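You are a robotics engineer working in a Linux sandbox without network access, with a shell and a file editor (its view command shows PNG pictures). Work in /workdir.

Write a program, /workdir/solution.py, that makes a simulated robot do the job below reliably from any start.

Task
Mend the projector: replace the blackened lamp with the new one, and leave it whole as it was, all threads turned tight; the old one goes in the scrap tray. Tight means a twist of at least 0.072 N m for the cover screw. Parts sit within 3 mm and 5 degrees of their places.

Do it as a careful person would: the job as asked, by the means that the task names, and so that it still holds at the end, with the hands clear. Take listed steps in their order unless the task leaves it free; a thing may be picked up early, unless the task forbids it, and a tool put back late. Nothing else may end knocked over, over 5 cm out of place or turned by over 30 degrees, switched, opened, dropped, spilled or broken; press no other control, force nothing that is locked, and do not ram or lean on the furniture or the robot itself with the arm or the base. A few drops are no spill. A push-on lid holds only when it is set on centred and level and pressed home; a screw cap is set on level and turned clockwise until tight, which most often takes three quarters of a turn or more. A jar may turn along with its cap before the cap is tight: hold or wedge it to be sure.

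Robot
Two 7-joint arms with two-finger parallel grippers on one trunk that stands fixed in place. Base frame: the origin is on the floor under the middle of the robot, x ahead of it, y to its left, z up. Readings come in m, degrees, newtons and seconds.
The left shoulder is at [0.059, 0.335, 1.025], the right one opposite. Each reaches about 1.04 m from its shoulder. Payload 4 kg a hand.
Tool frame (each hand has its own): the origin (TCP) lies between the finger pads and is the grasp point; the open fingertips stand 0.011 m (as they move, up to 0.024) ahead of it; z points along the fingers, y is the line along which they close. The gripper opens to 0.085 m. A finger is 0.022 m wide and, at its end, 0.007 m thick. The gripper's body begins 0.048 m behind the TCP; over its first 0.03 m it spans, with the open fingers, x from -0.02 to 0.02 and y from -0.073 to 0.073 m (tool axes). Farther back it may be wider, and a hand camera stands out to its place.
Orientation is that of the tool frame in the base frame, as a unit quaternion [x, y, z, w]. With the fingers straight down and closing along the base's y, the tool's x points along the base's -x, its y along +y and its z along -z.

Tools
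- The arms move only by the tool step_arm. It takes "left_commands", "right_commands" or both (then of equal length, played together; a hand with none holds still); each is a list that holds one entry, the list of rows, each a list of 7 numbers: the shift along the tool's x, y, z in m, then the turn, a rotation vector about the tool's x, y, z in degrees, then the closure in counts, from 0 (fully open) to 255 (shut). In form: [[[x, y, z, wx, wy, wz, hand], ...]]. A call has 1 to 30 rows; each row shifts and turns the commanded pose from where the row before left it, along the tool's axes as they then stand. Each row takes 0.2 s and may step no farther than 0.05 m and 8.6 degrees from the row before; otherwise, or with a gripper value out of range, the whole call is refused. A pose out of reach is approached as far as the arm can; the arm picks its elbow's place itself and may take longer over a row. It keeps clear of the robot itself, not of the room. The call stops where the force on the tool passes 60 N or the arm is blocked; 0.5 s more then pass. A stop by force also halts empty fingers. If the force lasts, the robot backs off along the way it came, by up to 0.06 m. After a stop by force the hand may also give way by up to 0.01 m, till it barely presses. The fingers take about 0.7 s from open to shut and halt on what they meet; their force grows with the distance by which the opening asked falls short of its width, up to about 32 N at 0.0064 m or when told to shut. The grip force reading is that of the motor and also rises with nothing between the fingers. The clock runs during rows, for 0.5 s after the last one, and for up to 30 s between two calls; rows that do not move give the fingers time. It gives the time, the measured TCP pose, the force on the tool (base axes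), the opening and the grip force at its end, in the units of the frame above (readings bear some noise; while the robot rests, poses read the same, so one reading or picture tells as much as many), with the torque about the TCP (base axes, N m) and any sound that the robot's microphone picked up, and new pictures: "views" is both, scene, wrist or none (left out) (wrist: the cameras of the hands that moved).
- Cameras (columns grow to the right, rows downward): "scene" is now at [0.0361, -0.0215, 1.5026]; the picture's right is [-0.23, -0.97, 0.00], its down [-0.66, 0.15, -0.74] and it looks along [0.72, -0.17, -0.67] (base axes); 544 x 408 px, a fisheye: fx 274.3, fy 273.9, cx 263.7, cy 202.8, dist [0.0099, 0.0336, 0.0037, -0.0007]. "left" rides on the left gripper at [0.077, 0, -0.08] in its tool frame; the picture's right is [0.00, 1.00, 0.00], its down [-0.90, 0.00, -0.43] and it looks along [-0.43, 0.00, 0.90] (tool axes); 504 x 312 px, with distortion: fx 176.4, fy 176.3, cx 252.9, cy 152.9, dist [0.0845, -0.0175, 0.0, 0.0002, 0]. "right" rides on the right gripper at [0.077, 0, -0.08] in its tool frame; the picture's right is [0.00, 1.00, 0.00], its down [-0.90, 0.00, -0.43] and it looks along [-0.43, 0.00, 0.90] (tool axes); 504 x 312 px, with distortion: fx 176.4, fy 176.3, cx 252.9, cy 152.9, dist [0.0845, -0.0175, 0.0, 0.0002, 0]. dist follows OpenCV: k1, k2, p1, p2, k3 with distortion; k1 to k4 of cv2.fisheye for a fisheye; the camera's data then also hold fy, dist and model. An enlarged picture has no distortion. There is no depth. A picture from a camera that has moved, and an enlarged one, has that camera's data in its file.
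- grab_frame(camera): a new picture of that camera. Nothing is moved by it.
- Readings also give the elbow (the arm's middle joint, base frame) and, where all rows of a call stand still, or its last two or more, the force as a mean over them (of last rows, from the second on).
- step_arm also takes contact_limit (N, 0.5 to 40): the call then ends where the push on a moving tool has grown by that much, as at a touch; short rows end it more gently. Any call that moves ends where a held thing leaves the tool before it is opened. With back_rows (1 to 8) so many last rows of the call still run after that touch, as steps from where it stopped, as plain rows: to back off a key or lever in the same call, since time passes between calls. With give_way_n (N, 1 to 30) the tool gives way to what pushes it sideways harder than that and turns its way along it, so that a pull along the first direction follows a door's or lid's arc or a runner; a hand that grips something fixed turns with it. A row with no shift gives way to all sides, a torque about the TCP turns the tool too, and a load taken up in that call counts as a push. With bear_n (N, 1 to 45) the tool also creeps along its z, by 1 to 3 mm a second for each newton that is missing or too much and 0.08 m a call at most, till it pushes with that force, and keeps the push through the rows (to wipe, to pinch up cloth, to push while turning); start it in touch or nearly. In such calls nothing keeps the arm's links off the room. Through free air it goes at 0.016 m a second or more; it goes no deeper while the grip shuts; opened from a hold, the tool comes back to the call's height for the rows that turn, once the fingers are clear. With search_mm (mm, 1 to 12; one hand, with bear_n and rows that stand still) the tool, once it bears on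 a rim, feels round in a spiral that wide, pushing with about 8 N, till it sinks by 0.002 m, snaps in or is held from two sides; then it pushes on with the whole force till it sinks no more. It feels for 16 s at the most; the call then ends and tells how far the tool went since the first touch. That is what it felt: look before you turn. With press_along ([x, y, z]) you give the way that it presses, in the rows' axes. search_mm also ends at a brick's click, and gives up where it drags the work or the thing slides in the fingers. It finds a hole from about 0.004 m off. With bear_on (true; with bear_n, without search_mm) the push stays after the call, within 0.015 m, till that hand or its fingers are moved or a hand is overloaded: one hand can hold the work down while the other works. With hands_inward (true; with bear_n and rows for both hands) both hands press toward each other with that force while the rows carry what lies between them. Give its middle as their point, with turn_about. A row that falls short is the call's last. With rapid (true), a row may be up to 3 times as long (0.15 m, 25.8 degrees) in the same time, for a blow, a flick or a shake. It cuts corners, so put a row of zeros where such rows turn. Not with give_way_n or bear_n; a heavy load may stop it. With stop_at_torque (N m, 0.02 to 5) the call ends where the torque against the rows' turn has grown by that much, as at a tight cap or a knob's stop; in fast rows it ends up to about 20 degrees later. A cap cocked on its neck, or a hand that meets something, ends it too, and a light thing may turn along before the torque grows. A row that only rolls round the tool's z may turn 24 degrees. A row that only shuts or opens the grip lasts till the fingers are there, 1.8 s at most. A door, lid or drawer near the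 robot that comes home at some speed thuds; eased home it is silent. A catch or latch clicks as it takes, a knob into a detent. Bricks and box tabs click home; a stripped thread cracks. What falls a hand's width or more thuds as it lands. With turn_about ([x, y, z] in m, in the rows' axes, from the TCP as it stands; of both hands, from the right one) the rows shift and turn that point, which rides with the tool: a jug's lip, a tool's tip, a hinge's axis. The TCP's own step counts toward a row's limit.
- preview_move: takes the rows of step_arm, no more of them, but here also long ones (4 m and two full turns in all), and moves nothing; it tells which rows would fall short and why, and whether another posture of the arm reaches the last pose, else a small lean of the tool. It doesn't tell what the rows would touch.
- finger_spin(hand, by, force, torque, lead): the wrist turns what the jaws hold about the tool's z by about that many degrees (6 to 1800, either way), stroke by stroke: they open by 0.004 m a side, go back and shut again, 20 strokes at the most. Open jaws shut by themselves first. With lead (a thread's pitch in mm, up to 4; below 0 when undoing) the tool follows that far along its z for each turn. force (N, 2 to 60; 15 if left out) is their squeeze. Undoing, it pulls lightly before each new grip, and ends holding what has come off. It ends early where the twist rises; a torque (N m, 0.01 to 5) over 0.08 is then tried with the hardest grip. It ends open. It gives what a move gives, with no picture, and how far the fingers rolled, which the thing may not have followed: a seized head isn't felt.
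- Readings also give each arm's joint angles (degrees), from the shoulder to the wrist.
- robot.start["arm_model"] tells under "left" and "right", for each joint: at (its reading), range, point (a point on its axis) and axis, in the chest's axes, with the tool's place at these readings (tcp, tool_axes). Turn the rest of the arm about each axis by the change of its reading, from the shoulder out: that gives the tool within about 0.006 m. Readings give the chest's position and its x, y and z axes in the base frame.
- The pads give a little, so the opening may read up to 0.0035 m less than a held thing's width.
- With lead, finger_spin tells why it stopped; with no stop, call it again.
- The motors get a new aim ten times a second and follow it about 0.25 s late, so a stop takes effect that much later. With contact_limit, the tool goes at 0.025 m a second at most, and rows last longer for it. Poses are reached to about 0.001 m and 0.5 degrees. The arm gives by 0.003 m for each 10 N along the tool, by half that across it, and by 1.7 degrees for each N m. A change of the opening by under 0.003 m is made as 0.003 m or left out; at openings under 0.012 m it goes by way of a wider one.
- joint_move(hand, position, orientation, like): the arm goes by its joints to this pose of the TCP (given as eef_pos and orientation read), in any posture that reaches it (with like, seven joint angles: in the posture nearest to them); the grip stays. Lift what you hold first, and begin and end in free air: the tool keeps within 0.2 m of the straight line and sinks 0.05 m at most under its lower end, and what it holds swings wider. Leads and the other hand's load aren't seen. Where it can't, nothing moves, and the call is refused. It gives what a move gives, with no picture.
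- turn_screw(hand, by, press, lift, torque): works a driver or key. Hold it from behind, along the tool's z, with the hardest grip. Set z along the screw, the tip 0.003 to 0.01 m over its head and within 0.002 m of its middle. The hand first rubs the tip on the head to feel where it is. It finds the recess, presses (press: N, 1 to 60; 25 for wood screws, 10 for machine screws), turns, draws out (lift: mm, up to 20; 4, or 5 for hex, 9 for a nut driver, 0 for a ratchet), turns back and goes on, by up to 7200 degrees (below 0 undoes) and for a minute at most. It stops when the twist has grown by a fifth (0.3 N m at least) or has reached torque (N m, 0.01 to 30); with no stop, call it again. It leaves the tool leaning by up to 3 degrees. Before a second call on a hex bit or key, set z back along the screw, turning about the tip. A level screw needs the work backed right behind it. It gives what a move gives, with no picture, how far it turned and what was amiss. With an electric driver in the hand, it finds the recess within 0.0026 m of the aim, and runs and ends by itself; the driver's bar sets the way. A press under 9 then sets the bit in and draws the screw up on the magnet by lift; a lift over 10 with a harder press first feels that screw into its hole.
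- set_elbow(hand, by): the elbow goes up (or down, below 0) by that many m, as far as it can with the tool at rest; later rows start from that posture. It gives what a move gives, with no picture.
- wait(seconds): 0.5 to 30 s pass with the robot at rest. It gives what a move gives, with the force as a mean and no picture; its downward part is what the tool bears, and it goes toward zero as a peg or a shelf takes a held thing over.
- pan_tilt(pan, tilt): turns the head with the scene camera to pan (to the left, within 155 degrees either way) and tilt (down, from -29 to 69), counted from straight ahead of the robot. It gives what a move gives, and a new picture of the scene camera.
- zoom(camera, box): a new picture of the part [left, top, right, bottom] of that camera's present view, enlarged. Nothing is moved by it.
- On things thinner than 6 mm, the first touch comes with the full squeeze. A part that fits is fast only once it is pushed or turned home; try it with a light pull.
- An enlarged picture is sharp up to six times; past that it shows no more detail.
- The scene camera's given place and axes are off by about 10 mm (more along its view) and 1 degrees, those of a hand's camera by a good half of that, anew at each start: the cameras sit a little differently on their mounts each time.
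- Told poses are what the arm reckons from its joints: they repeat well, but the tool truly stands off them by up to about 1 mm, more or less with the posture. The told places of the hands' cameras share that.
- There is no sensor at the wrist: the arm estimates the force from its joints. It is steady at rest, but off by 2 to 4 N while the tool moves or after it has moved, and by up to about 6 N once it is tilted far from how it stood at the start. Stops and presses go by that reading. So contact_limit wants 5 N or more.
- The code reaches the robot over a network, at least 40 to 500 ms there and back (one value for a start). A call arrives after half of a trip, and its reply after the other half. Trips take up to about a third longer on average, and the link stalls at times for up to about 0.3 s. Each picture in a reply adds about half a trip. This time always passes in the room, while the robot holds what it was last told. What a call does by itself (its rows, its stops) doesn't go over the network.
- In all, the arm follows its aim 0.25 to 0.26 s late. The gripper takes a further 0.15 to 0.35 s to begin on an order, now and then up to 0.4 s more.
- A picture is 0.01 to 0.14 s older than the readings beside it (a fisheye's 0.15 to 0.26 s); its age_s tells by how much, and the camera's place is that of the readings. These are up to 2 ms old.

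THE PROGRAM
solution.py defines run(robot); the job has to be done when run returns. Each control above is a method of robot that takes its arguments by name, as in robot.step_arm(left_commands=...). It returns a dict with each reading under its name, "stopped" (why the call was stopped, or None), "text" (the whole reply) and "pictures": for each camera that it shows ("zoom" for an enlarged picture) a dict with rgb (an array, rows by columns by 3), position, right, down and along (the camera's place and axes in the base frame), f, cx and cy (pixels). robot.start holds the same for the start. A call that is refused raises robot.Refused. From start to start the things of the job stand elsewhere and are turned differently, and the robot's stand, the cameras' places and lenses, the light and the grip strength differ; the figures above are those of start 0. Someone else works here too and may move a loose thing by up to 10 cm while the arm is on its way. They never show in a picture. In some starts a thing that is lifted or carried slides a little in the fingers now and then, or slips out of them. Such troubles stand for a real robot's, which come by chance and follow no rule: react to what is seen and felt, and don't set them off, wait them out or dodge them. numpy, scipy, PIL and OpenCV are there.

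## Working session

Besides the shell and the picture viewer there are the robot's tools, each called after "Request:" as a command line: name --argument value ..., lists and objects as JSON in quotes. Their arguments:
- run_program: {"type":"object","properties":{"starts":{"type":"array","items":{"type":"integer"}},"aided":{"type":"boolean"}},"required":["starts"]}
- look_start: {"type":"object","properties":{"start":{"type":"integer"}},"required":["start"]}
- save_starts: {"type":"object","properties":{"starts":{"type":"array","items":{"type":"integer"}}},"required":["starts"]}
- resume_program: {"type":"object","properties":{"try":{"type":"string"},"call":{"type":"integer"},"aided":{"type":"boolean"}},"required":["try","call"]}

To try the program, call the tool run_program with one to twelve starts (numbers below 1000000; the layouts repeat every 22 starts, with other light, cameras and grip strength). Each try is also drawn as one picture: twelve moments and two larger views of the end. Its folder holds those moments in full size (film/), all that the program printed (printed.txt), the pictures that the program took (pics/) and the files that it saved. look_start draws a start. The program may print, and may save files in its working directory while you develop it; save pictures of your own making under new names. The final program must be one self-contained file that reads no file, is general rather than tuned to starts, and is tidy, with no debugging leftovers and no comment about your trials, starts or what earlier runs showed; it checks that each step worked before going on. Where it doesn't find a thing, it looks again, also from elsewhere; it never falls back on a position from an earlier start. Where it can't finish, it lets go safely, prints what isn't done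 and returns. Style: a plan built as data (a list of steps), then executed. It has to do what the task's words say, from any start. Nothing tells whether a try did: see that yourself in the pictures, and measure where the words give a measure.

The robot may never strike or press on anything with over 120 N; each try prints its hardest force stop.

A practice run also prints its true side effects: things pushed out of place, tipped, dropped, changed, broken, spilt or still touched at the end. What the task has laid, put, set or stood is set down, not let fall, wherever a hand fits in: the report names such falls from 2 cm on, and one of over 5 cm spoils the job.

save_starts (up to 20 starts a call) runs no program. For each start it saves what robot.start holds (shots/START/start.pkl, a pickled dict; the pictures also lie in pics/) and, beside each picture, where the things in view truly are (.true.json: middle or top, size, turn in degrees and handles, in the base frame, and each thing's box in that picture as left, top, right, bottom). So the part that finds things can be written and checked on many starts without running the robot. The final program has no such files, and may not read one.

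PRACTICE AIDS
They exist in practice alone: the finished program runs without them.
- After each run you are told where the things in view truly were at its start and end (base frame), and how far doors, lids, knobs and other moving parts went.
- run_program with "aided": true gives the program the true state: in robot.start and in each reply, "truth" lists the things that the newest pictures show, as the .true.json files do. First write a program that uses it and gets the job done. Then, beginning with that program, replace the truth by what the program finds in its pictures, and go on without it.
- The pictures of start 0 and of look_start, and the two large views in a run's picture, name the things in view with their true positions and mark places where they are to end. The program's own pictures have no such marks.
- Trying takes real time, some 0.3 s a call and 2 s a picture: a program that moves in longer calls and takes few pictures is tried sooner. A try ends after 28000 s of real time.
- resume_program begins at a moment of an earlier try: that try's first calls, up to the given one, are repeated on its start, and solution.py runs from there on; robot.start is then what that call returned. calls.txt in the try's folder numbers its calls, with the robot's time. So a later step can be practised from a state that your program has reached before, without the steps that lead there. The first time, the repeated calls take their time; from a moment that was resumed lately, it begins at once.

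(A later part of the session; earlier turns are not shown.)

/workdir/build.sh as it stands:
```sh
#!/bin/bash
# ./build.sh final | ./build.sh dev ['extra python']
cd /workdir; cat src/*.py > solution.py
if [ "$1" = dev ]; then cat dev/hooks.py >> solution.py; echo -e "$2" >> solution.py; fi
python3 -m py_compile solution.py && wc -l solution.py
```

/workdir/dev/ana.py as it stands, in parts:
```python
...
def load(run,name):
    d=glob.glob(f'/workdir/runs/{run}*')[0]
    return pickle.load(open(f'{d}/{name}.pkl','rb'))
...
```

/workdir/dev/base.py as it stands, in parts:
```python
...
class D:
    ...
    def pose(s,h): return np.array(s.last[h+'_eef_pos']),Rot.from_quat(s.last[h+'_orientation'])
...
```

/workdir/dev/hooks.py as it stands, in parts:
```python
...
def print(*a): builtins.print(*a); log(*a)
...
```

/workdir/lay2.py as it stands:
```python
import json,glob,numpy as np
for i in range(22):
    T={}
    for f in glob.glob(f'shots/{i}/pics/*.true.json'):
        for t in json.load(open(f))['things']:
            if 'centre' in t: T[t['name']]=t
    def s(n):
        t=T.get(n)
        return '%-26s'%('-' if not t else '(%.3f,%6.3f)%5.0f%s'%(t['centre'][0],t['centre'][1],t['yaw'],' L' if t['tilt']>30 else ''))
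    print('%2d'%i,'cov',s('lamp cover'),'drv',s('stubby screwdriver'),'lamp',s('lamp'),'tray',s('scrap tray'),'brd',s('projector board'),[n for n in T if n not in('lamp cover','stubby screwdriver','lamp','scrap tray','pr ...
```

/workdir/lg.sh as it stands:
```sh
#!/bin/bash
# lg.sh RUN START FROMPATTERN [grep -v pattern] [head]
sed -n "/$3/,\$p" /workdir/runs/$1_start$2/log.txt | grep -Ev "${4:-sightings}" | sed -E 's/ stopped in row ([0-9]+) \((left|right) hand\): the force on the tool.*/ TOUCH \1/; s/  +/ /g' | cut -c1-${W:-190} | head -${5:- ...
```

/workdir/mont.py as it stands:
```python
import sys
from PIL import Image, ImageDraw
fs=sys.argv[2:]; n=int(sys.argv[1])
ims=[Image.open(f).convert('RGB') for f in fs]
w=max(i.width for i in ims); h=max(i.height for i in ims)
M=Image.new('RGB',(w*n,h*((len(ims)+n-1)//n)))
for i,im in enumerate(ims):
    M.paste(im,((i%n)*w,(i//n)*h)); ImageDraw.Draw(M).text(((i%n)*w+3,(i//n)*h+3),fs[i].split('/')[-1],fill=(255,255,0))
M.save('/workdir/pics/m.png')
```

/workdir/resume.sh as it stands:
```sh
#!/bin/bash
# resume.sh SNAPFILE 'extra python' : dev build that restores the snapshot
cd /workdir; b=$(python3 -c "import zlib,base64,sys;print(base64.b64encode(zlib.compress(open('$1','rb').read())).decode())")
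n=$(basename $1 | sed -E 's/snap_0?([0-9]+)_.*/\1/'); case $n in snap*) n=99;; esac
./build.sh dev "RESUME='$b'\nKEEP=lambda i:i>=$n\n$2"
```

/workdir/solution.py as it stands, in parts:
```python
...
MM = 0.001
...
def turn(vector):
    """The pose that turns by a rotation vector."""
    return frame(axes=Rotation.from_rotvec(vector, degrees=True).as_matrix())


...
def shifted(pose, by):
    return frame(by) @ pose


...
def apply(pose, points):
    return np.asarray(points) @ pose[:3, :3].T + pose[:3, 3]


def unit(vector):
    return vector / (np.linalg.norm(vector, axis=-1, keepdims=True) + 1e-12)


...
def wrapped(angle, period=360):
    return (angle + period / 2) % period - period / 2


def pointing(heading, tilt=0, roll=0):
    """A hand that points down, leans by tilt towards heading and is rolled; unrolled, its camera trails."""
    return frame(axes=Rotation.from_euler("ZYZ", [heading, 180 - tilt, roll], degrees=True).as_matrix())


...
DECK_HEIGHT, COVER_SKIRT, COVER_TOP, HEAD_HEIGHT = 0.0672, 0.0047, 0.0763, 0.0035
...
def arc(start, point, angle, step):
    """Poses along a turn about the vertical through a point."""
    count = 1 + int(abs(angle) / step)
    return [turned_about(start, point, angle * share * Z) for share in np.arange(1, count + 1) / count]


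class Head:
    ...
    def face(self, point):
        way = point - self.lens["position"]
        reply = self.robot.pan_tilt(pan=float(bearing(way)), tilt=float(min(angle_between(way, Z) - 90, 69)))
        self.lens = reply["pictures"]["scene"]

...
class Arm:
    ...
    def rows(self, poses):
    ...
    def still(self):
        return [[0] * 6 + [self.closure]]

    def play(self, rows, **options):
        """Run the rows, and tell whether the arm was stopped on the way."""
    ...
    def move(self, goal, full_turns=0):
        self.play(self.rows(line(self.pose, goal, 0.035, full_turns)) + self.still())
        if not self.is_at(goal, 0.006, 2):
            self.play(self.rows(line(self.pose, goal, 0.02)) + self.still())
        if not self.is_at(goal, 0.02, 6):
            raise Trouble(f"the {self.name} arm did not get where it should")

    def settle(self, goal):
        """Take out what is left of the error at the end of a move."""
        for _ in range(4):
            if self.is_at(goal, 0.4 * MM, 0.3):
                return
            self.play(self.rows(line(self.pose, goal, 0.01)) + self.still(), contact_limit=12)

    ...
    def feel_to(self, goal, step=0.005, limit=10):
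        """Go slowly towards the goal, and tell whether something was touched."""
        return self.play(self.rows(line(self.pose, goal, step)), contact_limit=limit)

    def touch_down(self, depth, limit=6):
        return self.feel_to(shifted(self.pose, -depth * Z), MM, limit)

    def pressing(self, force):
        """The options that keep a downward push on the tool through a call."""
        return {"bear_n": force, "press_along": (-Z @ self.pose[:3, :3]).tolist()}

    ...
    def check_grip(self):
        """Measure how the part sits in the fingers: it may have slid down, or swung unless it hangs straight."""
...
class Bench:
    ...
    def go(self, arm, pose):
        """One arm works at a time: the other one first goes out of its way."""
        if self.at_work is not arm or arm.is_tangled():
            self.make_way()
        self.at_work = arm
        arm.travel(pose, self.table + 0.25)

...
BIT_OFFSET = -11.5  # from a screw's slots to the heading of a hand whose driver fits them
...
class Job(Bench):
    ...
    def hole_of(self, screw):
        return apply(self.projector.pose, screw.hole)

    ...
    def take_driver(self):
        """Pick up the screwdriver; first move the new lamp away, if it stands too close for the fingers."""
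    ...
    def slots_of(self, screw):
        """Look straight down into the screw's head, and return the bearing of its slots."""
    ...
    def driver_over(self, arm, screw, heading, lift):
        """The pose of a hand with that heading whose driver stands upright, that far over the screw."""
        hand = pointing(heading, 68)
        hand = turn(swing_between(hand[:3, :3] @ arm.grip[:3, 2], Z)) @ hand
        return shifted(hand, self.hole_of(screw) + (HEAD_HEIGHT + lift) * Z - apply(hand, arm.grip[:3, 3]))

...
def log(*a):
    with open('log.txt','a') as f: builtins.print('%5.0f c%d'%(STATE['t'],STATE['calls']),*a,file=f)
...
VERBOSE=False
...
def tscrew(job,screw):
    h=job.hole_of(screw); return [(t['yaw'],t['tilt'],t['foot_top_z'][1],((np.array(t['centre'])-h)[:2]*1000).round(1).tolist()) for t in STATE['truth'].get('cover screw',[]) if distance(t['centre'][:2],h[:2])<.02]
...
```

```bash
cd /workdir && for s in 3 10 16 20; do echo == $s; W=165 ./lg.sh 040 $s 'STEP 3' 'sightings|plan |preview|taken|examine|contact_limit.: (30|6)|grip |spots' 30; done
```

```text
== 3
 76 c60 STEP 3 break the cover screws loose real 130
 83 c65 slots 0 v017 score 0.84 bearing 62.6 off [0.3 0.6] true [63.0] [(-117.0, 0, 0.887, [0.5, 0.6])]
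 87 c70 slots 1 v019 score 0.83 bearing 62.9 off [-0. -0.8] true [63.0] [(-117.0, 0, 0.887, [0.0, -0.2])]
 111 c85 swings right 0 radial 27 [[-27.0, 117.0, 41.0, 55.0]] w 0.0359 tilt 79
 119 c89 swings right 0 radial 27 [[-27.0, 117.0, 41.0, 55.0]] w 0.0359 tilt 79
 130 c98 right 11 {'contact_limit': 5} [0.6146, -0.0618, 0.9634] F [2.8, 1.5, -1.3] T 0.19 w 0.0355 g 44.5 j [6, 43, -6, 128, -149, 68, -3] TOUCH 10
 135 c99 right 25 {'bear_n': 6} [0.6269, -0.066, 0.9624] F [0.2, -0.7, 5.7] T 0.14 w 0.0355 g 44.9 j [-5, 61, -3, 70, -73, 88, -49] 
 137 c100 right 3 {} [0.6254, -0.0656, 0.9625] F [-0.6, -0.2, 4.1] T 0.23 w 0.0355 g 44.9 j [-6, 58, -3, 78, -76, 84, -46] 
 141 c104 swings right 1 radial 32 [[-13.0, 116.0, 42.0, 55.0]] w 0.0355 tilt 79
 145 c107 swings right 1 radial 32 [[-13.0, 116.0, 42.0, 55.0]] w 0.0355 tilt 79
 156 c116 right 11 {'contact_limit': 5} [0.6213, 0.0166, 0.9633] F [1.4, 1.2, -0.2] T 0.09 w 0.0355 g 44.6 j [22, 43, -2, 122, -160, 64, -5] TOUCH 8
 162 c117 right 24 {'bear_n': 6} [0.6326, 0.0125, 0.9624] F [0.5, -1.7, 6.0] T 0.27 w 0.0355 g 44.7 j [4, 61, 1, 69, -80, 85, -51] 
 163 c118 right 3 {} [0.6315, 0.0123, 0.9624] F [0.8, -1.8, 7.0] T 0.32 w 0.0355 g 44.7 j [4, 59, 0, 76, -83, 81, -47] 
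 200 c143 slots 0 v031 score 0.80 bearing 8.5 off [0. 0.5] true [9.0] [(-81.0, 0, 0.888, [1.2, -0.4])]
 205 c148 slots 1 v033 score 0.86 bearing 9.0 off [-0.3 -0.6] true [8.0] [(-82.0, 0, 0.888, [0.6, -0.9])]
 205 c148 The projector is mended.
 205 c148 END real 252
== 10
 252 c148 STEP 3 break the cover screws loose real 262
 261 c153 slots 0 v035 score 0.83 bearing 44.8 off [-0.5 0.3] true [45.0] [(-45.0, 0, 0.887, [-0.3, 1.8])]
 266 c158 slots 1 v037 score 0.88 bearing 45.0 off [ 0.4 -0.5] true [45.0] [(-45.0, 0, 0.887, [0.5, 1.3])]
 286 c170 swings left 0 radial 4 [[-110.0, 1.0, -67.0, 55.0], [7.0, 118.0, 23.0, 55.0]] w 0.0353 tilt 64
 296 c174 swings left 0 radial 4 [[-110.0, 115.0, -67.0, 55.0], [-110.0, 115.0, 23.0, 55.0]] w 0.0353 tilt 64
 304 c181 left 11 {'contact_limit': 5} [0.5966, 0.3817, 0.9674] F [-2.0, -0.4, -2.8] T 0.18 w 0.0353 g 31.3 j [-35, 45, 2, 89, -64, 81, -43] TOUCH 7
 309 c182 left 25 {'bear_n': 6} [0.5892, 0.3713, 0.9648] F [-3.4, -0.5, 4.9] T 0.04 w 0.0353 g 31.7 j [-19, 26, 2, 138, -142, 52, -10] 
 311 c183 left 3 {} [0.5899, 0.372, 0.9648] F [-0.5, -2.0, 4.6] T 0.19 w 0.0353 g 32.0 j [-23, 27, 2, 135, -131, 52, -14] 
 316 c187 swings left 1 radial 8 [[-112.0, -22.0, -67.0, 45.0]] w 0.0353 tilt 66
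 321 c190 swings left 1 radial 8 [[-112.0, -22.0, -67.0, 45.0]] w 0.0353 tilt 66
 331 c198 left 11 {'contact_limit': 5} [0.5236, 0.4135, 0.9657] F [-1.4, -1.2, -3.3] T 0.21 w 0.0353 g 32.0 j [-46, 43, -3, 97, -58, 83, -37] TOUCH 11
 335 c199 left 20 {'bear_n': 6} [0.5164, 0.4052, 0.9643] F [-1.4, -2.9, 4.1] T 0.03 w 0.0353 g 31.4 j [-45, 28, -3, 140, -110, 60, -11] 
 337 c200 left 3 {} [0.5164, 0.4065, 0.9642] F [-0.4, -1.9, 4.4] T 0.0 w 0.0353 g 31.9 j [-47, 30, -3, 136, -101, 62, -15] 
 378 c225 slots 0 v049 score 0.84 bearing 75.0 off [-0.6 0.2] true [76.0] [(-14.0, 0, 0.887, [-0.1, 1.3])]
 383 c230 slots 1 v051 score 0.83 bearing 64.6 off [ 0.3 -0.4] true [65.0] [(-25.0, 0, 0.887, [0.5, 0.4])]
 404 c245 swings left 1 radial 8 [[38.0, 128.0, 38.0, 58.0], [-112.0, -19.0, -59.0, 40.0]] w 0.0353 tilt 64
 413 c249 swings left 1 radial 8 [[38.0, 128.0, 38.0, 58.0], [-112.0, -19.0, -59.0, 40.0]] w 0.0353 tilt 64
 425 c258 left 11 {'contact_limit': 5} [0.5173, 0.3908, 0.9658] F [2.8, -0.9, -2.0] T 0.25 w 0.0353 g 32.0 j [27, 26, 3, 140, 112, 57, 12] TOUCH 9
 430 c259 left 26 {'bear_n': 6} [0.5302, 0.3854, 0.9646] F [0.4, -2.6, 5.8] T 0.31 w 0.0353 g 31.8 j [28, 48, 6, 85, 49, 89, 41] 
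 432 c260 left 3 {} [0.5289, 0.3856, 0.9645] F [1.3, -1.6, 6.0] T 0.18 w 0.0353 g 31.9 j [29, 45, 6, 90, 52, 85, 40] 
 471 c285 slots 1 v060 score 0.85 bearing 84.3 off [ 0.3 -0.5] true [84.0] [(-6.0, 0, 0.888, [0.5, 0.5])]
 471 c285 The projector is mended.
 471 c285 END real 479
== 16
 106 c71 STEP 3 break the cover screws loose real 148
 117 c77 slots 0 v021 score 0.68 bearing 59.5 off [-0.5 0.1] true [59.0] [(-31.0, 0, 0.887, [-0.7, -0.3])]
 121 c82 slots 1 v023 score 0.86 bearing 59.4 off [ 0.4 -0.3] true [59.0] [(-31.0, 0, 0.887, [-0.6, -1.2])]
 144 c97 swings left 0 radial 7 [[-92.0, 109.0, -52.0, 55.0], [-92.0, 109.0, 38.0, 55.0]] w 0.0358 tilt 69
 155 c101 swings left 0 radial 7 [[-92.0, 109.0, -52.0, 55.0], [-92.0, 109.0, 38.0, 55.0]] w 0.0358 tilt 69
 165 c110 left 11 {'contact_limit': 5} [0.6337, 0.4182, 0.9647] F [1.0, 1.4, 3.1] T -0.29 w 0.0358 g 20.0 j [-27, 47, 18, 93, -82, 86, -43] TOUCH 10
 170 c111 left 25 {'bear_n': 6} [0.6277, 0.4066, 0.964] F [0.2, 5.2, 5.5] T -0.5 w 0.0355 g 19.6 j [1, 32, 18, 137, -162, 59, -16] 
 171 c112 left 3 {} [0.6273, 0.408, 0.9642] F [-0.3, 3.7, 6.6] T -0.37 w 0.0355 g 20.6 j [-5, 32, 18, 135, -151, 61, -18] 
 177 c116 swings left 1 radial 9 [[33.0, 129.0, 38.0, 55.0], [-111.0, -15.0, -52.0, 38.0]] w 0.0355 tilt 68
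 189 c120 swings left 1 radial 9 [[33.0, 129.0, 38.0, 55.0], [-111.0, -12.0, -52.0, 40.0]] w 0.0355 tilt 68
 201 c129 left 11 {'contact_limit': 5} [0.5533, 0.4084, 0.9656] F [0.1, 1.4, 1.5] T -0.04 w 0.0355 g 19.6 j [52, 37, 44, 138, 129, 41, -8] TOUCH 9
 206 c130 left 25 {'bear_n': 6} [0.5658, 0.4015, 0.9649] F [-0.8, 1.1, 6.6] T 0.12 w 0.0355 g 19.9 j [42, 55, 37, 82, 36, 77, 56] 
 208 c131 left 3 {} [0.5641, 0.402, 0.9651] F [0.6, 0.6, 5.6] T 0.09 w 0.0355 g 19.9 j [44, 53, 37, 88, 40, 71, 54] 
 246 c156 slots 0 v035 score 0.80 bearing 7.5 off [-0.5 0.1] true [8.0] [(8.0, 0, 0.888, [-0.4, -0.5])]
 250 c161 slots 1 v037 score 0.86 bearing 3.2 off [ 0.3 -0.4] true [3.0] [(3.0, 0, 0.887, [-0.3, -1.0])]
 250 c161 The projector is mended.
 250 c161 END real 293
== 20
 243 c132 STEP 3 break the cover screws loose real 247
 252 c137 slots 0 v027 score 0.85 bearing 12.0 off [-0. 0.4] true [12.0] [(-78.0, 0, 0.887, [0.5, 0.6])]
 258 c142 slots 1 v029 score 0.86 bearing 12.2 off [ 0.2 -0.7] true [12.0] [(-78.0, 0, 0.887, [1.2, -0.0])]
 286 c157 swings right 0 radial 15 [[-60.0, 96.0, -9.0, 55.0]] w 0.0355 tilt 64
 301 c162 swings right 0 radial 15 [[-60.0, 96.0, -9.0, 55.0]] w 0.0355 tilt 64
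 313 c171 right 11 {'contact_limit': 5} [0.7156, -0.1491, 0.9672] F [1.0, 1.6, -1.1] T -0.31 w 0.0355 g 26.2 j [20, 38, -16, 104, 114, 46, 45] TOUCH 8
 319 c172 right 25 {'bear_n': 6} [0.7189, -0.1589, 0.9664] F [-3.2, 1.1, 7.4] T -0.32 w 0.0355 g 25.9 j [-38, 58, -63, 100, 177, 0, 62] 
 321 c173 right 3 {} [0.7182, -0.1582, 0.9662] F [-4.2, 1.2, 4.6] T -0.33 w 0.0355 g 26.2 j [-37, 56, -62, 103, 166, 8, 68] 
 328 c177 swings right 1 radial 22 [[-38.0, 106.0, -9.0, 55.0], [-38.0, 106.0, 81.0, 25.0]] w 0.0355 tilt 62
 334 c180 swings right 1 radial 22 [[-38.0, 106.0, -9.0, 55.0], [-38.0, 106.0, 81.0, 25.0]] w 0.0355 tilt 62
 346 c188 right 11 {'contact_limit': 5} [0.6698, -0.0845, 0.967] F [-4.4, -0.5, -2.8] T -0.03 w 0.0355 g 26.4 j [8, 50, -52, 104, 117, 76, 54] TOUCH 11
 352 c189 right 25 {'bear_n': 6} [0.6742, -0.0949, 0.9661] F [-4.8, -1.1, 5.3] T -0.21 w 0.0355 g 25.8 j [-33, 56, -64, 108, 170, 12, 65] 
 353 c190 right 3 {} [0.6731, -0.0946, 0.9659] F [-5.6, -1.1, 7.0] T -0.15 w 0.0355 g 26.7 j [-32, 56, -65, 112, 163, 21, 69] 
 404 c216 slots 0 v041 score 0.72 bearing 48.9 off [-0.2 0.4] true [48.0] [(-42.0, 0, 0.888, [0.0, 0.1])]
 410 c221 slots 1 v043 score 0.87 bearing 48.1 off [ 0.1 -0.5] true [48.0] [(-42.0, 0, 0.888, [0.7, -0.3])]
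 410 c221 The projector is mended.
 410 c221 END real 404
```

```bash
cd /workdir && ls runs/040_start1/snap* runs/040_start6/snap* && ls dev && cat dev/w2.py && python3 - <<'E'
import pickle
d=pickle.load(open('/workdir/runs/040_start1/v027_grip.pkl','rb'))
for k,v in d['truth'].items(): print(k,v)
E
python3 mont.py 3 runs/040_start1/v027*.jpg runs/040_start1/v041*.jpg runs/040_start1/v021*.jpg runs/040_start6/v027*.jpg runs/040_start6/v028*.jpg runs/040_start6/v030*.jpg
```

```text
runs/040_start1/snap_00_c0.pkl
runs/040_start1/snap_01_c9.pkl
runs/040_start1/snap_02_c71.pkl
runs/040_start1/snap_03_c375.pkl
runs/040_start1/snap_03_c71.pkl
runs/040_start1/snap_trouble_c373.pkl
runs/040_start1/snap_trouble_c390.pkl
runs/040_start6/snap_00_c0.pkl
runs/040_start6/snap_01_c9.pkl
runs/040_start6/snap_02_c61.pkl
runs/040_start6/snap_03_c218.pkl
runs/040_start6/snap_03_c61.pkl
runs/040_start6/snap_trouble_c218.pkl
runs/040_start6/snap_trouble_c221.pkl
ana.py
ba.py
base.py
cal0.npy
cal028.pkl
e1.py
e10.py
e11.py
e12.py
e13.py
e14.py
e15.py
e16.py
e17.py
e18.py
e19.py
e2.py
e20.py
e21.py
e3.py
e4.py
e5.py
e6.py
e7.py
e8.py
e9.py
ed.py
fing.npz
fing.py
g1.py
g2.py
h1.py
h2.py
h3.py
hd.py
hd2.py
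hd3.py
hooks.py
kin.py
mod.py
off.py
s1.py
t1.py
t2.py
t3.py
t4.py
t5.py
tour.py
w1.py
w2.py
x1.py
x2.py
x3.py
x4.py
exec(open('/workdir/dev/tour.py').read())
job=Job(Fake)
for name,c,yaw,dr,dy in [('0',(.646,-.004),-82,(.673,-.19),-84),('1',(.562,.389),-62,(.755,.325),-50),('16',(.603,.412),-31,(.768,.333),-47),('10',(.565,.386),-45,(.761,.322),-36),('13',(.714,.083),-77,(.655,-.092),-89),('3',(.628,-.013),-117,(.729,-.203),-92),('4',(.645,-.013),-86,(.723,-.2),-84),('14',(.638,-.027),-89,(.728,-.212),-91),('21',(.698,.078),-99,(.663,-.094),-86),('6',(.67,.084),-116,(.682,-.105),-87),('9',(.583,.077),-107,(.67,-.095),-90)]:
    job.note(job.projector,frame([*c,.8072])@turn(yaw*Z)); d=job.driver
    d.pose=d.places([np.array([*dr,.748])],d.stances[0],[dy+180])[0]; ob=job.obstacles(d); out=[]
    for k,(cost,h) in enumerate(grasps(d,d.pose)):
        arm=min(job.arms,key=lambda a:a.posture(h).reach)
        arm.grip=inverse(h)@d.pose; w=[]
        for s in job.screws:
            try: r=job.swing_room(arm,s); w.append(int(r[1]-r[0]))
            except Trouble: w.append(0)
        out.append('%d:%s%.3f g%.0f c%.1f %s'%(d.hold.leans[k],arm.name[0],arm.posture(h).reach,1000*clearance(apply(h,[s.box for s in HAND+fingers(.051)]),ob),job.effort(arm,h,.051,ob),min(w)))
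    print(name,' | '.join(out))
projector [{'name': 'projector', 'centre': [0.535, 0.442, 0.81], 'size': [0.239, 0.12, 0.14], 'yaw': -62.0, 'tilt': 0, 'foot_top_z': [0.74, 0.88]}]
lamp [{'name': 'lamp', 'centre': [0.821, 0.433, 0.776], 'size': [0.025, 0.025, 0.057], 'yaw': -78.0, 'tilt': 0, 'foot_top_z': [0.748, 0.805]}]
lamp cover [{'name': 'lamp cover', 'centre': [0.562, 0.389, 0.843], 'size': [0.1, 0.054, 0.082], 'yaw': -62.0, 'tilt': 0, 'foot_top_z': [0.802, 0.883]}]
cover screw [{'name': 'cover screw', 'centre': [0.532, 0.414, 0.882], 'size': [0.009, 0.009, 0.01], 'yaw': -62.0, 'tilt': 0, 'foot_top_z': [0.877, 0.887]}]
stubby screwdriver [{'name': 'stubby screwdriver', 'centre': [0.592, 0.366, 0.958], 'size': [0.095, 0.036, 0.033], 'yaw': 101.0, 'tilt': 83, 'foot_top_z': [0.909, 1.008], 'handles': [[0.593, 0.363, 0.984]]}]
projector board [{'name': 'projector board', 'centre': [0.791, 0.276, 0.75], 'size': [0.27, 0.26, 0.02], 'yaw': -50.0, 'tilt': 0, 'foot_top_z': [0.74, 0.76]}]
scrap tray [{'name': 'scrap tray', 'centre': [0.437, 0.664, 0.752], 'size': [0.14, 0.1, 0.025], 'yaw': -56.0, 'tilt': 0, 'foot_top_z': [0.74, 0.765]}]
```

View /workdir/pics/m.png

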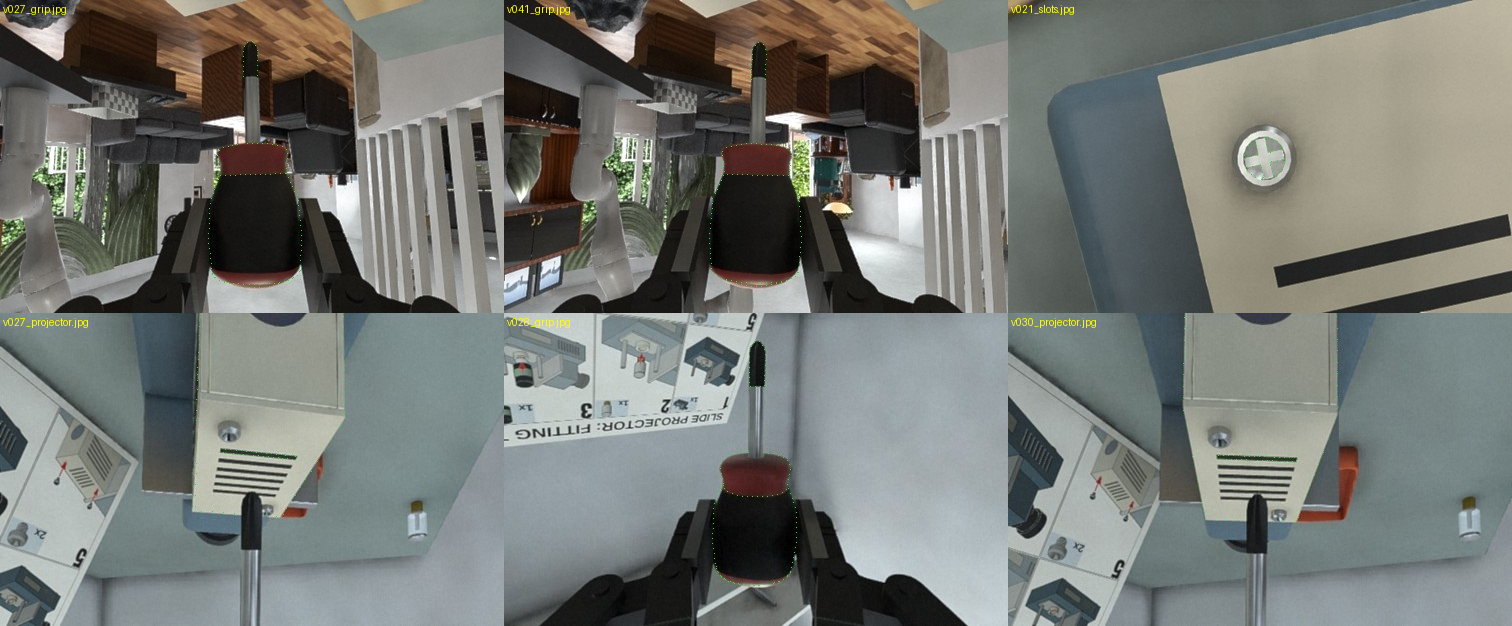

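```bash
cd /workdir && cat > dev/x5.py <<'E'

def truth_screw(job,arm,screw):
    arm.robot.grab_frame(camera=arm.name)
    r=tscrew(job,screw)
    if not r:
        arm.robot.grab_frame(camera='scene'); r=tscrew(job,screw)
    return r[0][0] if r else None
def EXPERIMENT(job):
    global VERBOSE
    screw=job.screws[0]; screw.slots=job.slots_of(screw); job.head.face(job.hole_of(screw))
    arm=job.take_driver(); arm.check_grip()
    H=H0
    hand = pointing(H, 60)
    tip = apply(job.projector.pose, COVER_TOP * Z) + apply(turn(H * Z), (-0.08, 0, 0.045))
    job.go(arm,shifted(hand, tip - apply(hand, arm.grip[:3, 3])))
    arm.move(job.driver_over(arm,screw,H,0.025)); arm.check_grip()
    mid=apply(job.projector.pose, COVER_TOP * Z); off=0.01*unit(mid-job.hole_of(screw))
    p=shifted(job.driver_over(arm,screw,H,0),off); arm.move(shifted(p,0.004*Z)); arm.touch_down(0.012,5); z0=arm.pose[2,3]
    arm.play(arm.still()*3,**arm.pressing(6)); z1=arm.pose[2,3]; log('COVER touch %.1f press %.1f'%((z0-p[2,3])*1e3,(z1-p[2,3])*1e3))
    ref=z1+HEAD_HEIGHT
    arm.move(shifted(p,0.012*Z))
    yaw=truth_screw(job,arm,screw)
    for mode,dx,dy,lead in TRIALS:
        fits=H+wrapped(yaw+BIT_OFFSET-H,90); start=fits-lead
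        d=np.array([dx,dy,0])*MM
        arm.move(shifted(job.driver_over(arm,screw,start,0.008),d)); arm.check_grip()
        goal=shifted(job.driver_over(arm,screw,start,0.004),d); arm.settle(goal); arm.touch_down(0.012,5)
        def st(): return ((apply(arm.pose,arm.grip[:3,3])-job.hole_of(screw))[:2]*1e3).round(1).tolist()+[round((arm.pose[2,3]-ref)*1e3,1)]
        a=st(); b=None
        if mode: arm.play(arm.still()*3,search_mm=mode,**arm.pressing(8)); b=st()
        tip=apply(arm.pose,arm.grip[:3,3]); arm.play(arm.still() * 2 + arm.rows(arc(arm.pose, tip, lead+20, 2.5)), **arm.pressing(6)); c=st()
        y1=truth_screw(job,arm,screw)
        arm.play(arm.rows(arc(arm.pose, tip, -25, 2.5)), **arm.pressing(6))
        arm.feel_to(shifted(arm.pose, 0.012 * Z), 0.002, 30)
        y2=truth_screw(job,arm,screw)
        log('TRIAL',mode,dx,dy,lead,'touch',a,'search',b,'swing',c,'yaw',yaw,y1,y2)
        if y2 is not None: yaw=y2
E
./resume.sh runs/040_start1/snap_03_c71.pkl "KEEP=lambda i:False\nH0=-65\nTRIALS=[(0,0,0,10),(3,0,0,10),(3,2,0,10),(3,-2,0,10),(3,0,2,10),(3,0,-2,10),(3,0,0,30),(3,2,0,30),(3,0,-2,30),(3,0,0,0),(3,2,0,0),(3,0,2,0),(0,1,0,10),(0,-1,0,10),(0,0,1,10),(0,0,-1,10)]" && cat dev/x5.py >> solution.py
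```

```text
1694 solution.py
```

Request:
resume_program --try "040_start1" --call 71 --aided true

```text
start 1: the program ran to its end; ended at 619 s after 230 calls; force stops 0; side effects: pj driver is still touched; picture: runs/041_start1/film.png
truly, at the start (base frame, m): projector middle [0.535, 0.442, 0.81], turned -62.0 degrees; lamp middle [0.819, 0.433, 0.776], turned -78.0 degrees; lamp cover middle [0.562, 0.389, 0.843], turned -62.0 degrees; cover screw middle [0.532, 0.414, 0.882], turned -62.0 degrees; scrap tray top [0.437, 0.664, 0.744], turned -56.0 degrees; scrap tray middle [0.437, 0.664, 0.752], turned -56.0 degrees; stubby screwdriver middle [0.755, 0.325, 0.764], turned -50.0 degrees
truly, at the end (base frame, m): projector middle [0.539, 0.437, 0.81], turned -65.0 degrees; lamp middle [0.82, 0.433, 0.776], turned -78.0 degrees; lamp cover middle [0.565, 0.383, 0.843], turned -65.0 degrees; cover screw middle [0.594, 0.357, 0.882], turned -142.0 degrees; scrap tray top [0.437, 0.664, 0.744], turned -56.0 degrees; stubby screwdriver middle [0.591, 0.367, 0.943], turned 108.0 degrees; projector board middle [0.79, 0.276, 0.75], turned -50.0 degrees; scrap tray middle [0.437, 0.664, 0.752], turned -56.0 degrees
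The projector is mended.
```

```bash
cd /workdir && grep -E 'TRIAL|COVER|search_mm' runs/041_start1/log.txt | sed -E 's/  +/ /g' | cut -c1-330
```

```text
 157 c100 COVER touch -2.5 press -2.5
 176 c114 TRIAL 0 0 0 10 touch [0.2, 0.6, np.float64(-1.2)] search None swing [-0.4, -0.2, np.float64(-2.7)] yaw -62.0 -53.0 -70.0
 203 c122 left 3 {'search_mm': 3, 'bear_n': 8} [0.5941, 0.3763, 0.9689] F [-4.0, -1.3, 11.7] T -0.21 w 0.0341 g 25.5 j [-28, 55, 4, 61, -50, 102, -51] the left tool went since the first touch: [0.0016, 0.0006, -0.0007]
 212 c127 TRIAL 3 0 0 10 touch [-0.4, 1.2, np.float64(-1.8)] search [-0.1, 1.2, np.float64(-2.3)] swing [0.2, 0.3, np.float64(-3.7)] yaw -70.0 -66.0 -82.0
 238 c135 left 3 {'search_mm': 3, 'bear_n': 8} [0.5943, 0.3773, 0.9673] F [2.6, -0.4, 10.7] T -0.21 w 0.0341 g 25.6 j [-27, 63, 0, 45, -46, 113, -50] the left tool went since the first touch: [-0.0031, 0.0019, -0.003]
 247 c140 TRIAL 3 2 0 10 touch [2.3, 0.3, np.float64(-0.5)] search [-0.9, 0.6, np.float64(-3.9)] swing [-0.5, 0.2, np.float64(-4.7)] yaw -82.0 -78.0 -93.0
 275 c149 left 3 {'search_mm': 3, 'bear_n': 8} [0.595, 0.3759, 0.967] F [6.3, -5.7, 10.3] T -0.4 w 0.0341 g 25.4 j [-35, 75, -51, 31, -5, 116, -66] left hand out of reach, approached as far as the arm can: row 3 (row 3: joint 6 at its end (1 is at the shoulder); short by 0.0 m and 0.0 degrees) | the left tool went since the firs
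 284 c154 TRIAL 3 -2 0 10 touch [-0.1, 2.4, np.float64(-3.3)] search [0.1, 0.5, np.float64(-4.2)] swing [-0.9, 1.2, np.float64(-3.6)] yaw -93.0 -93.0 -93.0
 314 c163 left 3 {'search_mm': 3, 'bear_n': 8} [0.5973, 0.3753, 0.9669] F [-0.6, -2.1, 11.2] T -0.5 w 0.0341 g 31.6 j [-34, 77, -63, 27, 6, 118, -70] left hand out of reach, approached as far as the arm can: row 3 (row 3: joint 6 at its end (1 is at the shoulder); short by 0.0 m and 0.0 degrees) | the left tool went since the fi
 323 c168 TRIAL 3 0 2 10 touch [0.4, 1.9, np.float64(-3.6)] search [1.1, 1.8, np.float64(-4.3)] swing [0.3, 2.1, np.float64(-5.4)] yaw -93.0 -87.0 -103.0
 352 c177 left 3 {'search_mm': 3, 'bear_n': 8} [0.579, 0.3662, 0.9641] F [-0.5, -1.7, 8.7] T -0.02 w 0.0341 g 31.5 j [-76, 53, -72, 120, -30, 5, -85] the left tool went since the first touch: [-0.0048, -0.002, -0.0047]
 360 c182 TRIAL 3 0 -2 10 touch [-0.6, -1.6, np.float64(-2.3)] search [-5.9, -4.6, np.float64(-7.1)] swing [-4.9, -1.1, np.float64(-7.1)] yaw -103.0 -103.0 -103.0
 387 c190 left 3 {'search_mm': 3, 'bear_n': 8} [0.5875, 0.3739, 0.9648] F [-6.1, -1.5, 7.9] T -0.12 w 0.0341 g 31.2 j [-72, 59, -63, 101, -24, 37, -76] the left tool went since the first touch: [0.0016, -0.0002, -0.0004]
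 398 c195 TRIAL 3 0 0 30 touch [0.1, 0.9, np.float64(-5.7)] search [0.7, 0.2, np.float64(-6.4)] swing [2.9, 1.0, np.float64(-7.4)] yaw -103.0 -99.0 -114.0
 424 c202 left 3 {'search_mm': 3, 'bear_n': 8} [0.5876, 0.3747, 0.9632] F [-0.3, 0.6, 9.3] T 0.21 w 0.0341 g 31.2 j [-69, 64, -62, 92, -20, 50, -73] the left tool went since the first touch: [-0.0015, 0.0, -0.0007]
 434 c207 TRIAL 3 2 0 30 touch [1.5, -1.0, np.float64(-7.4)] search [-0.1, 0.3, np.float64(-8.0)] swing [-0.1, -1.9, np.float64(-8.1)] yaw -114.0 -110.0 -125.0
 455 c215 left 3 {'search_mm': 3, 'bear_n': 8} [0.592, 0.3717, 0.9638] F [0.1, -0.8, 5.4] T -0.24 w 0.0341 g 31.2 j [-62, 67, -59, 78, -16, 67, -76] stopped in row 3 (left hand): it sank and bears again, or is held from the left tool went since the first touch: [0.0024, -0.0025, -0.0025]
 465 c220 TRIAL 3 0 -2 30 touch [0.4, -2.0, np.float64(-5.0)] search [0.2, -6.3, np.float64(-7.4)] swing [2.1, -4.6, np.float64(-8.7)] yaw -125.0 -121.0 -136.0
 481 c228 left 3 {'search_mm': 3, 'bear_n': 8} [0.5789, 0.3694, 0.9613] F [1.2, -3.9, 8.7] T -0.04 w 0.0341 g 31.3 j [-73, 63, -62, 102, -28, 40, -68] the left tool went since the first touch: [-0.006, -0.0056, -0.0002]
 489 c233 TRIAL 3 0 0 0 touch [-1.1, 0.4, np.float64(-9.8)] search [-6.5, -6.1, np.float64(-9.9)] swing [-6.0, -2.0, np.float64(-9.8)] yaw -136.0 -142.0 -142.0
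 512 c238 left 3 {'search_mm': 3, 'bear_n': 8} [0.5927, 0.3784, 0.9613] F [-0.6, -0.6, 10.0] T -0.21 w 0.0341 g 31.3 j [-69, 62, -57, 96, -31, 47, -65] the left tool went since the first touch: [0.0039, 0.0022, -0.0001]
 521 c243 TRIAL 3 2 0 0 touch [1.9, 1.6, np.float64(-9.9)] search [6.3, 3.7, np.float64(-9.9)] swing [6.7, 4.4, np.float64(-10.2)] yaw -142.0 -142.0 -142.0
 539 c250 left 3 {'search_mm': 3, 'bear_n': 8} [0.579, 0.3692, 0.962] F [0.1, -2.1, 10.1] T 0.11 w 0.0341 g 31.5 j [-68, 57, -54, 98, -33, 48, -64] the left tool went since the first touch: [-0.0076, -0.0078, -0.0002]
 547 c255 TRIAL 3 0 2 0 touch [0.1, 2.0, np.float64(-9.0)] search [-6.9, -5.8, np.float64(-9.2)] swing [-7.0, -5.2, np.float64(-9.2)] yaw -142.0 -142.0 -142.0
 565 c267 TRIAL 0 1 0 10 touch [2.0, 1.1, np.float64(-9.1)] search None swing [1.9, 0.5, np.float64(-9.3)] yaw -142.0 -142.0 -142.0
 581 c277 TRIAL 0 -1 0 10 touch [-1.0, 0.4, np.float64(-9.0)] search None swing [-0.7, 0.4, np.float64(-9.3)] yaw -142.0 -142.0 -142.0
 600 c289 TRIAL 0 0 1 10 touch [0.1, 1.0, np.float64(-9.4)] search None swing [0.6, 0.7, np.float64(-9.4)] yaw -142.0 -142.0 -142.0
 618 c301 TRIAL 0 0 -1 10 touch [-0.4, 0.1, np.float64(-9.1)] search None swing [-0.1, -0.4, np.float64(-9.4)] yaw -142.0 -142.0 -142.0
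```

```bash
cd /workdir && W=260 ./lg.sh 040 2 'STEP 1' 'zzz' 40; python3 lay2.py 2>/dev/null | cut -c1-220 | head -30
```

```text
 12 c9 STEP 1 find the projector, the scrap tray, the screwdriver and the new lamp real 9
 15 c14 sightings leaflet 1.6s v001 [(0.98, [0.938, 0.17, 0.875]), (0.54, [0.635, 0.21, 0.887]), (0.52, [1.019, -0.543, 0.888])] 
 18 c19 sightings projector 43.6s v002 [(0.79, [0.591, 0.16, 0.823]), (0.42, [0.454, -0.134, 0.824]), (0.42, [0.528, 0.142, 0.825])] err [-4.5 9.9 7.8] yaw -77.0/-76.0 tilt 0.0/0
 38 c21 examine left projector v003 score 0.98 [0.6103 0.0917 0.8072] d 0.42 err [0.1 0.5 0. ] yaw -76.2/-76.0 tilt 0.0/0
 38 c22 examine left projector v004 score 0.98 [0.6103 0.0916 0.807 ] d 0.42 err [ 0.1 0.4 -0.2] yaw -76.2/-76.0 tilt 0.0/0
 43 c25 head v005 [ 10.3 -5.4 -14.2] [-0.33 0.07 -0.27] 0.85
 44 c30 sightings leaflet 2.0s v006 [(0.97, [0.937, 0.161, 0.874]), (0.7, [0.413, 0.096, 0.874]), (0.68, [0.413, 0.158, 0.874])] 
 48 c35 sightings scrap tray 1.5s v007 [(0.98, [0.67, 0.382, 0.75]), (0.74, [0.653, 0.357, 0.752]), (0.55, [0.711, -0.222, 0.753])] err [-0.9 2.1 -1.6] yaw 57.7/-122.0 tilt 0.0/0
 56 c38 examine left scrap tray v008 score 0.96 [0.6717 0.3802 0.7384] d 0.32 err [ 0.7 0.2 -1.1] yaw 57.6/-122.0 tilt 0.0/0
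 56 c39 examine left scrap tray v009 score 0.96 [0.6714 0.38 0.7383] d 0.32 err [ 0.4 -0. -1.2] yaw 57.5/-122.0 tilt 0.0/0
 63 c46 sightings screwdriver 3.9s v010 [(0.89, [0.652, -0.106, 0.761]), (0.7, [0.66, -0.068, 0.76]), (0.69, [0.91, 0.324, 0.761])] no truth
 72 c49 examine right screwdriver v011 score 0.89 [ 0.6545 -0.1562 0.7561] d 0.25 err [-0.9 -0.1 0.3] yaw 90.4/-89.0 tilt 83.5/0
 72 c50 examine right screwdriver v012 score 0.88 [ 0.6543 -0.1568 0.7568] d 0.25 err [-1. -0.7 1. ] yaw 90.4/-89.0 tilt 83.5/0
 78 c57 sightings new lamp 6.6s v013 [(0.77, [0.835, -0.045, 0.754]), (0.59, [0.176, 0.005, 0.754]), (0.57, [0.717, -0.042, 0.772])] err [-7.5 3.6 1.7] yaw 1.6/-90.0 tilt 90.0/90
 88 c60 examine right new lamp v014 score 0.92 [ 0.814 -0.0489 0.7529] d 0.24 err [-0.5 0. 0.9] yaw -0.1/-90.0 tilt 90.0/90
 88 c61 examine right new lamp v015 score 0.86 [ 0.8138 -0.0495 0.7532] d 0.24 err [-0.7 -0.3 1.2] yaw 0.5/-90.0 tilt 90.0/90
 88 c61 STEP 2 stand the new lamp within reach real 128
 95 c65 spots v016 [[0.6, -0.23], [0.65, -0.23], [0.59, -0.18], [0.69, -0.2]]
 95 c65 TROUBLE no hand can take the new lamp to its place ['stand_ready', 'move_to_free_spot', 'carry', 'take', 'ap', 'approach', 'p', 'plan', 'cheapest']
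 95 c65 STEP 2 stand the new lamp within reach real 134
 98 c67 spots v017 [[0.6, -0.23], [0.65, -0.23], [0.59, -0.18], [0.69, -0.25], [0.69, -0.2]]
 98 c67 TROUBLE no hand can take the new lamp to its place ['stand_ready', 'move_to_free_spot', 'carry', 'take', 'ap', 'approach', 'p', 'plan', 'cheapest']
 98 c67 Could not stand the new lamp within reach: no hand can take the new lamp to its place.
 98 c67 Not done: stand the new lamp within reach.
 98 c67 END real 139
 0 cov (0.646,-0.004)  -82        drv (0.673,-0.190)  -84        lamp (0.787,-0.163)  168        tray (0.707, 0.282)  -72        brd (0.675,-0.250)  -84        []
 1 cov (0.562, 0.389)  -62        drv (0.755, 0.325)  -50        lamp (0.819, 0.433)  -78        tray (0.437, 0.664)  -56        brd -                          []
 2 cov (0.611, 0.091)  -76        drv -                          lamp (0.843,-0.049)  -90 L      tray (0.671, 0.380) -122        brd -                          []
 3 cov (0.628,-0.013) -117        drv -                          lamp (0.842,-0.182)  -92        tray -                          brd -                          []
 4 cov (0.645,-0.013)  -86        drv (0.723,-0.200)  -84        lamp (0.822,-0.138)   -8        tray -                          brd -                          []
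 5 cov (0.639,-0.025) -100        drv (0.705,-0.190)  -91        lamp (0.803,-0.198)  113        tray -                          brd (0.699,-0.250)  -91        []
 6 cov (0.670, 0.084) -116        drv (0.682,-0.105)  -87        lamp (0.730,-0.056)   50        tray -                          brd (0.680,-0.166)  -87        []
 7 cov (0.640,-0.013)  -69        drv (0.684,-0.193)  -86        lamp (0.799,-0.164)   41        tray -                          brd -                          []
 8 cov (0.586, 0.004)  -78        drv (0.649,-0.183)  -84        lamp (0.712,-0.168)   93        tray -                          brd (0.650,-0.243)  -84        []
 9 cov (0.583, 0.077) -107        drv (0.670,-0.095)  -90        lamp (0.808,-0.055)  116        tray (0.689, 0.415)  -80        brd (0.665,-0.155)  -90        []
10 cov (0.565, 0.386)  -45        drv -                          lamp (0.841, 0.478)  145 L      tray (0.480, 0.657)  -41        brd -                          []
11 cov (0.668, 0.029) -100        drv -                          lamp (0.764,-0.151)   42        tray (0.688, 0.319) -112        brd -                          []
12 cov (0.595,-0.019) -105        drv (0.676,-0.213)  -84        lamp (0.743,-0.150)   43        tray -                          brd (0.677,-0.273)  -84        []
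13 cov (0.714, 0.083)  -77        drv (0.655,-0.092)  -89        lamp (0.594,-0.044)   70        tray -                          brd (0.651,-0.152)  -89        []
14 cov (0.638,-0.027)  -89        drv (0.728,-0.212)  -91        lamp (0.808,-0.183)  -91        tray -                          brd -                          []
15 cov (0.564, 0.014)  -92        drv (0.668,-0.162)  -87        lamp (0.778,-0.141)   48        tray (0.722, 0.260) -107        brd (0.665,-0.222)  -87        []
16 cov (0.603, 0.412)  -31        drv -                          lamp (0.675, 0.317) -106        tray (0.431, 0.690)  -32        brd -                          []
17 cov (0.647,-0.021) -113        drv -                          lamp (0.728,-0.159)   39        tray (0.675, 0.271) -102        brd -                          []
18 cov (0.600, 0.086)  -79        drv -                          lamp (0.833,-0.030)   93 L      tray (0.681, 0.392) -110        brd -                          []
19 cov (0.577,-0.026) -111        drv -                          lamp (0.824,-0.186)    0        tray -                          brd -                          []
20 cov (0.705,-0.118)  -78        drv (0.672,-0.315)  -95        lamp (0.837,-0.314)  -97 L      tray (0.676, 0.170) -100        brd (0.661,-0.374)  -95        []
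21 cov (0.698, 0.078)  -99        drv (0.663,-0.094)  -86        lamp (0.715,-0.073)   23        tray (0.680, 0.396) -121        brd (0.662,-0.154)  -86        []
```

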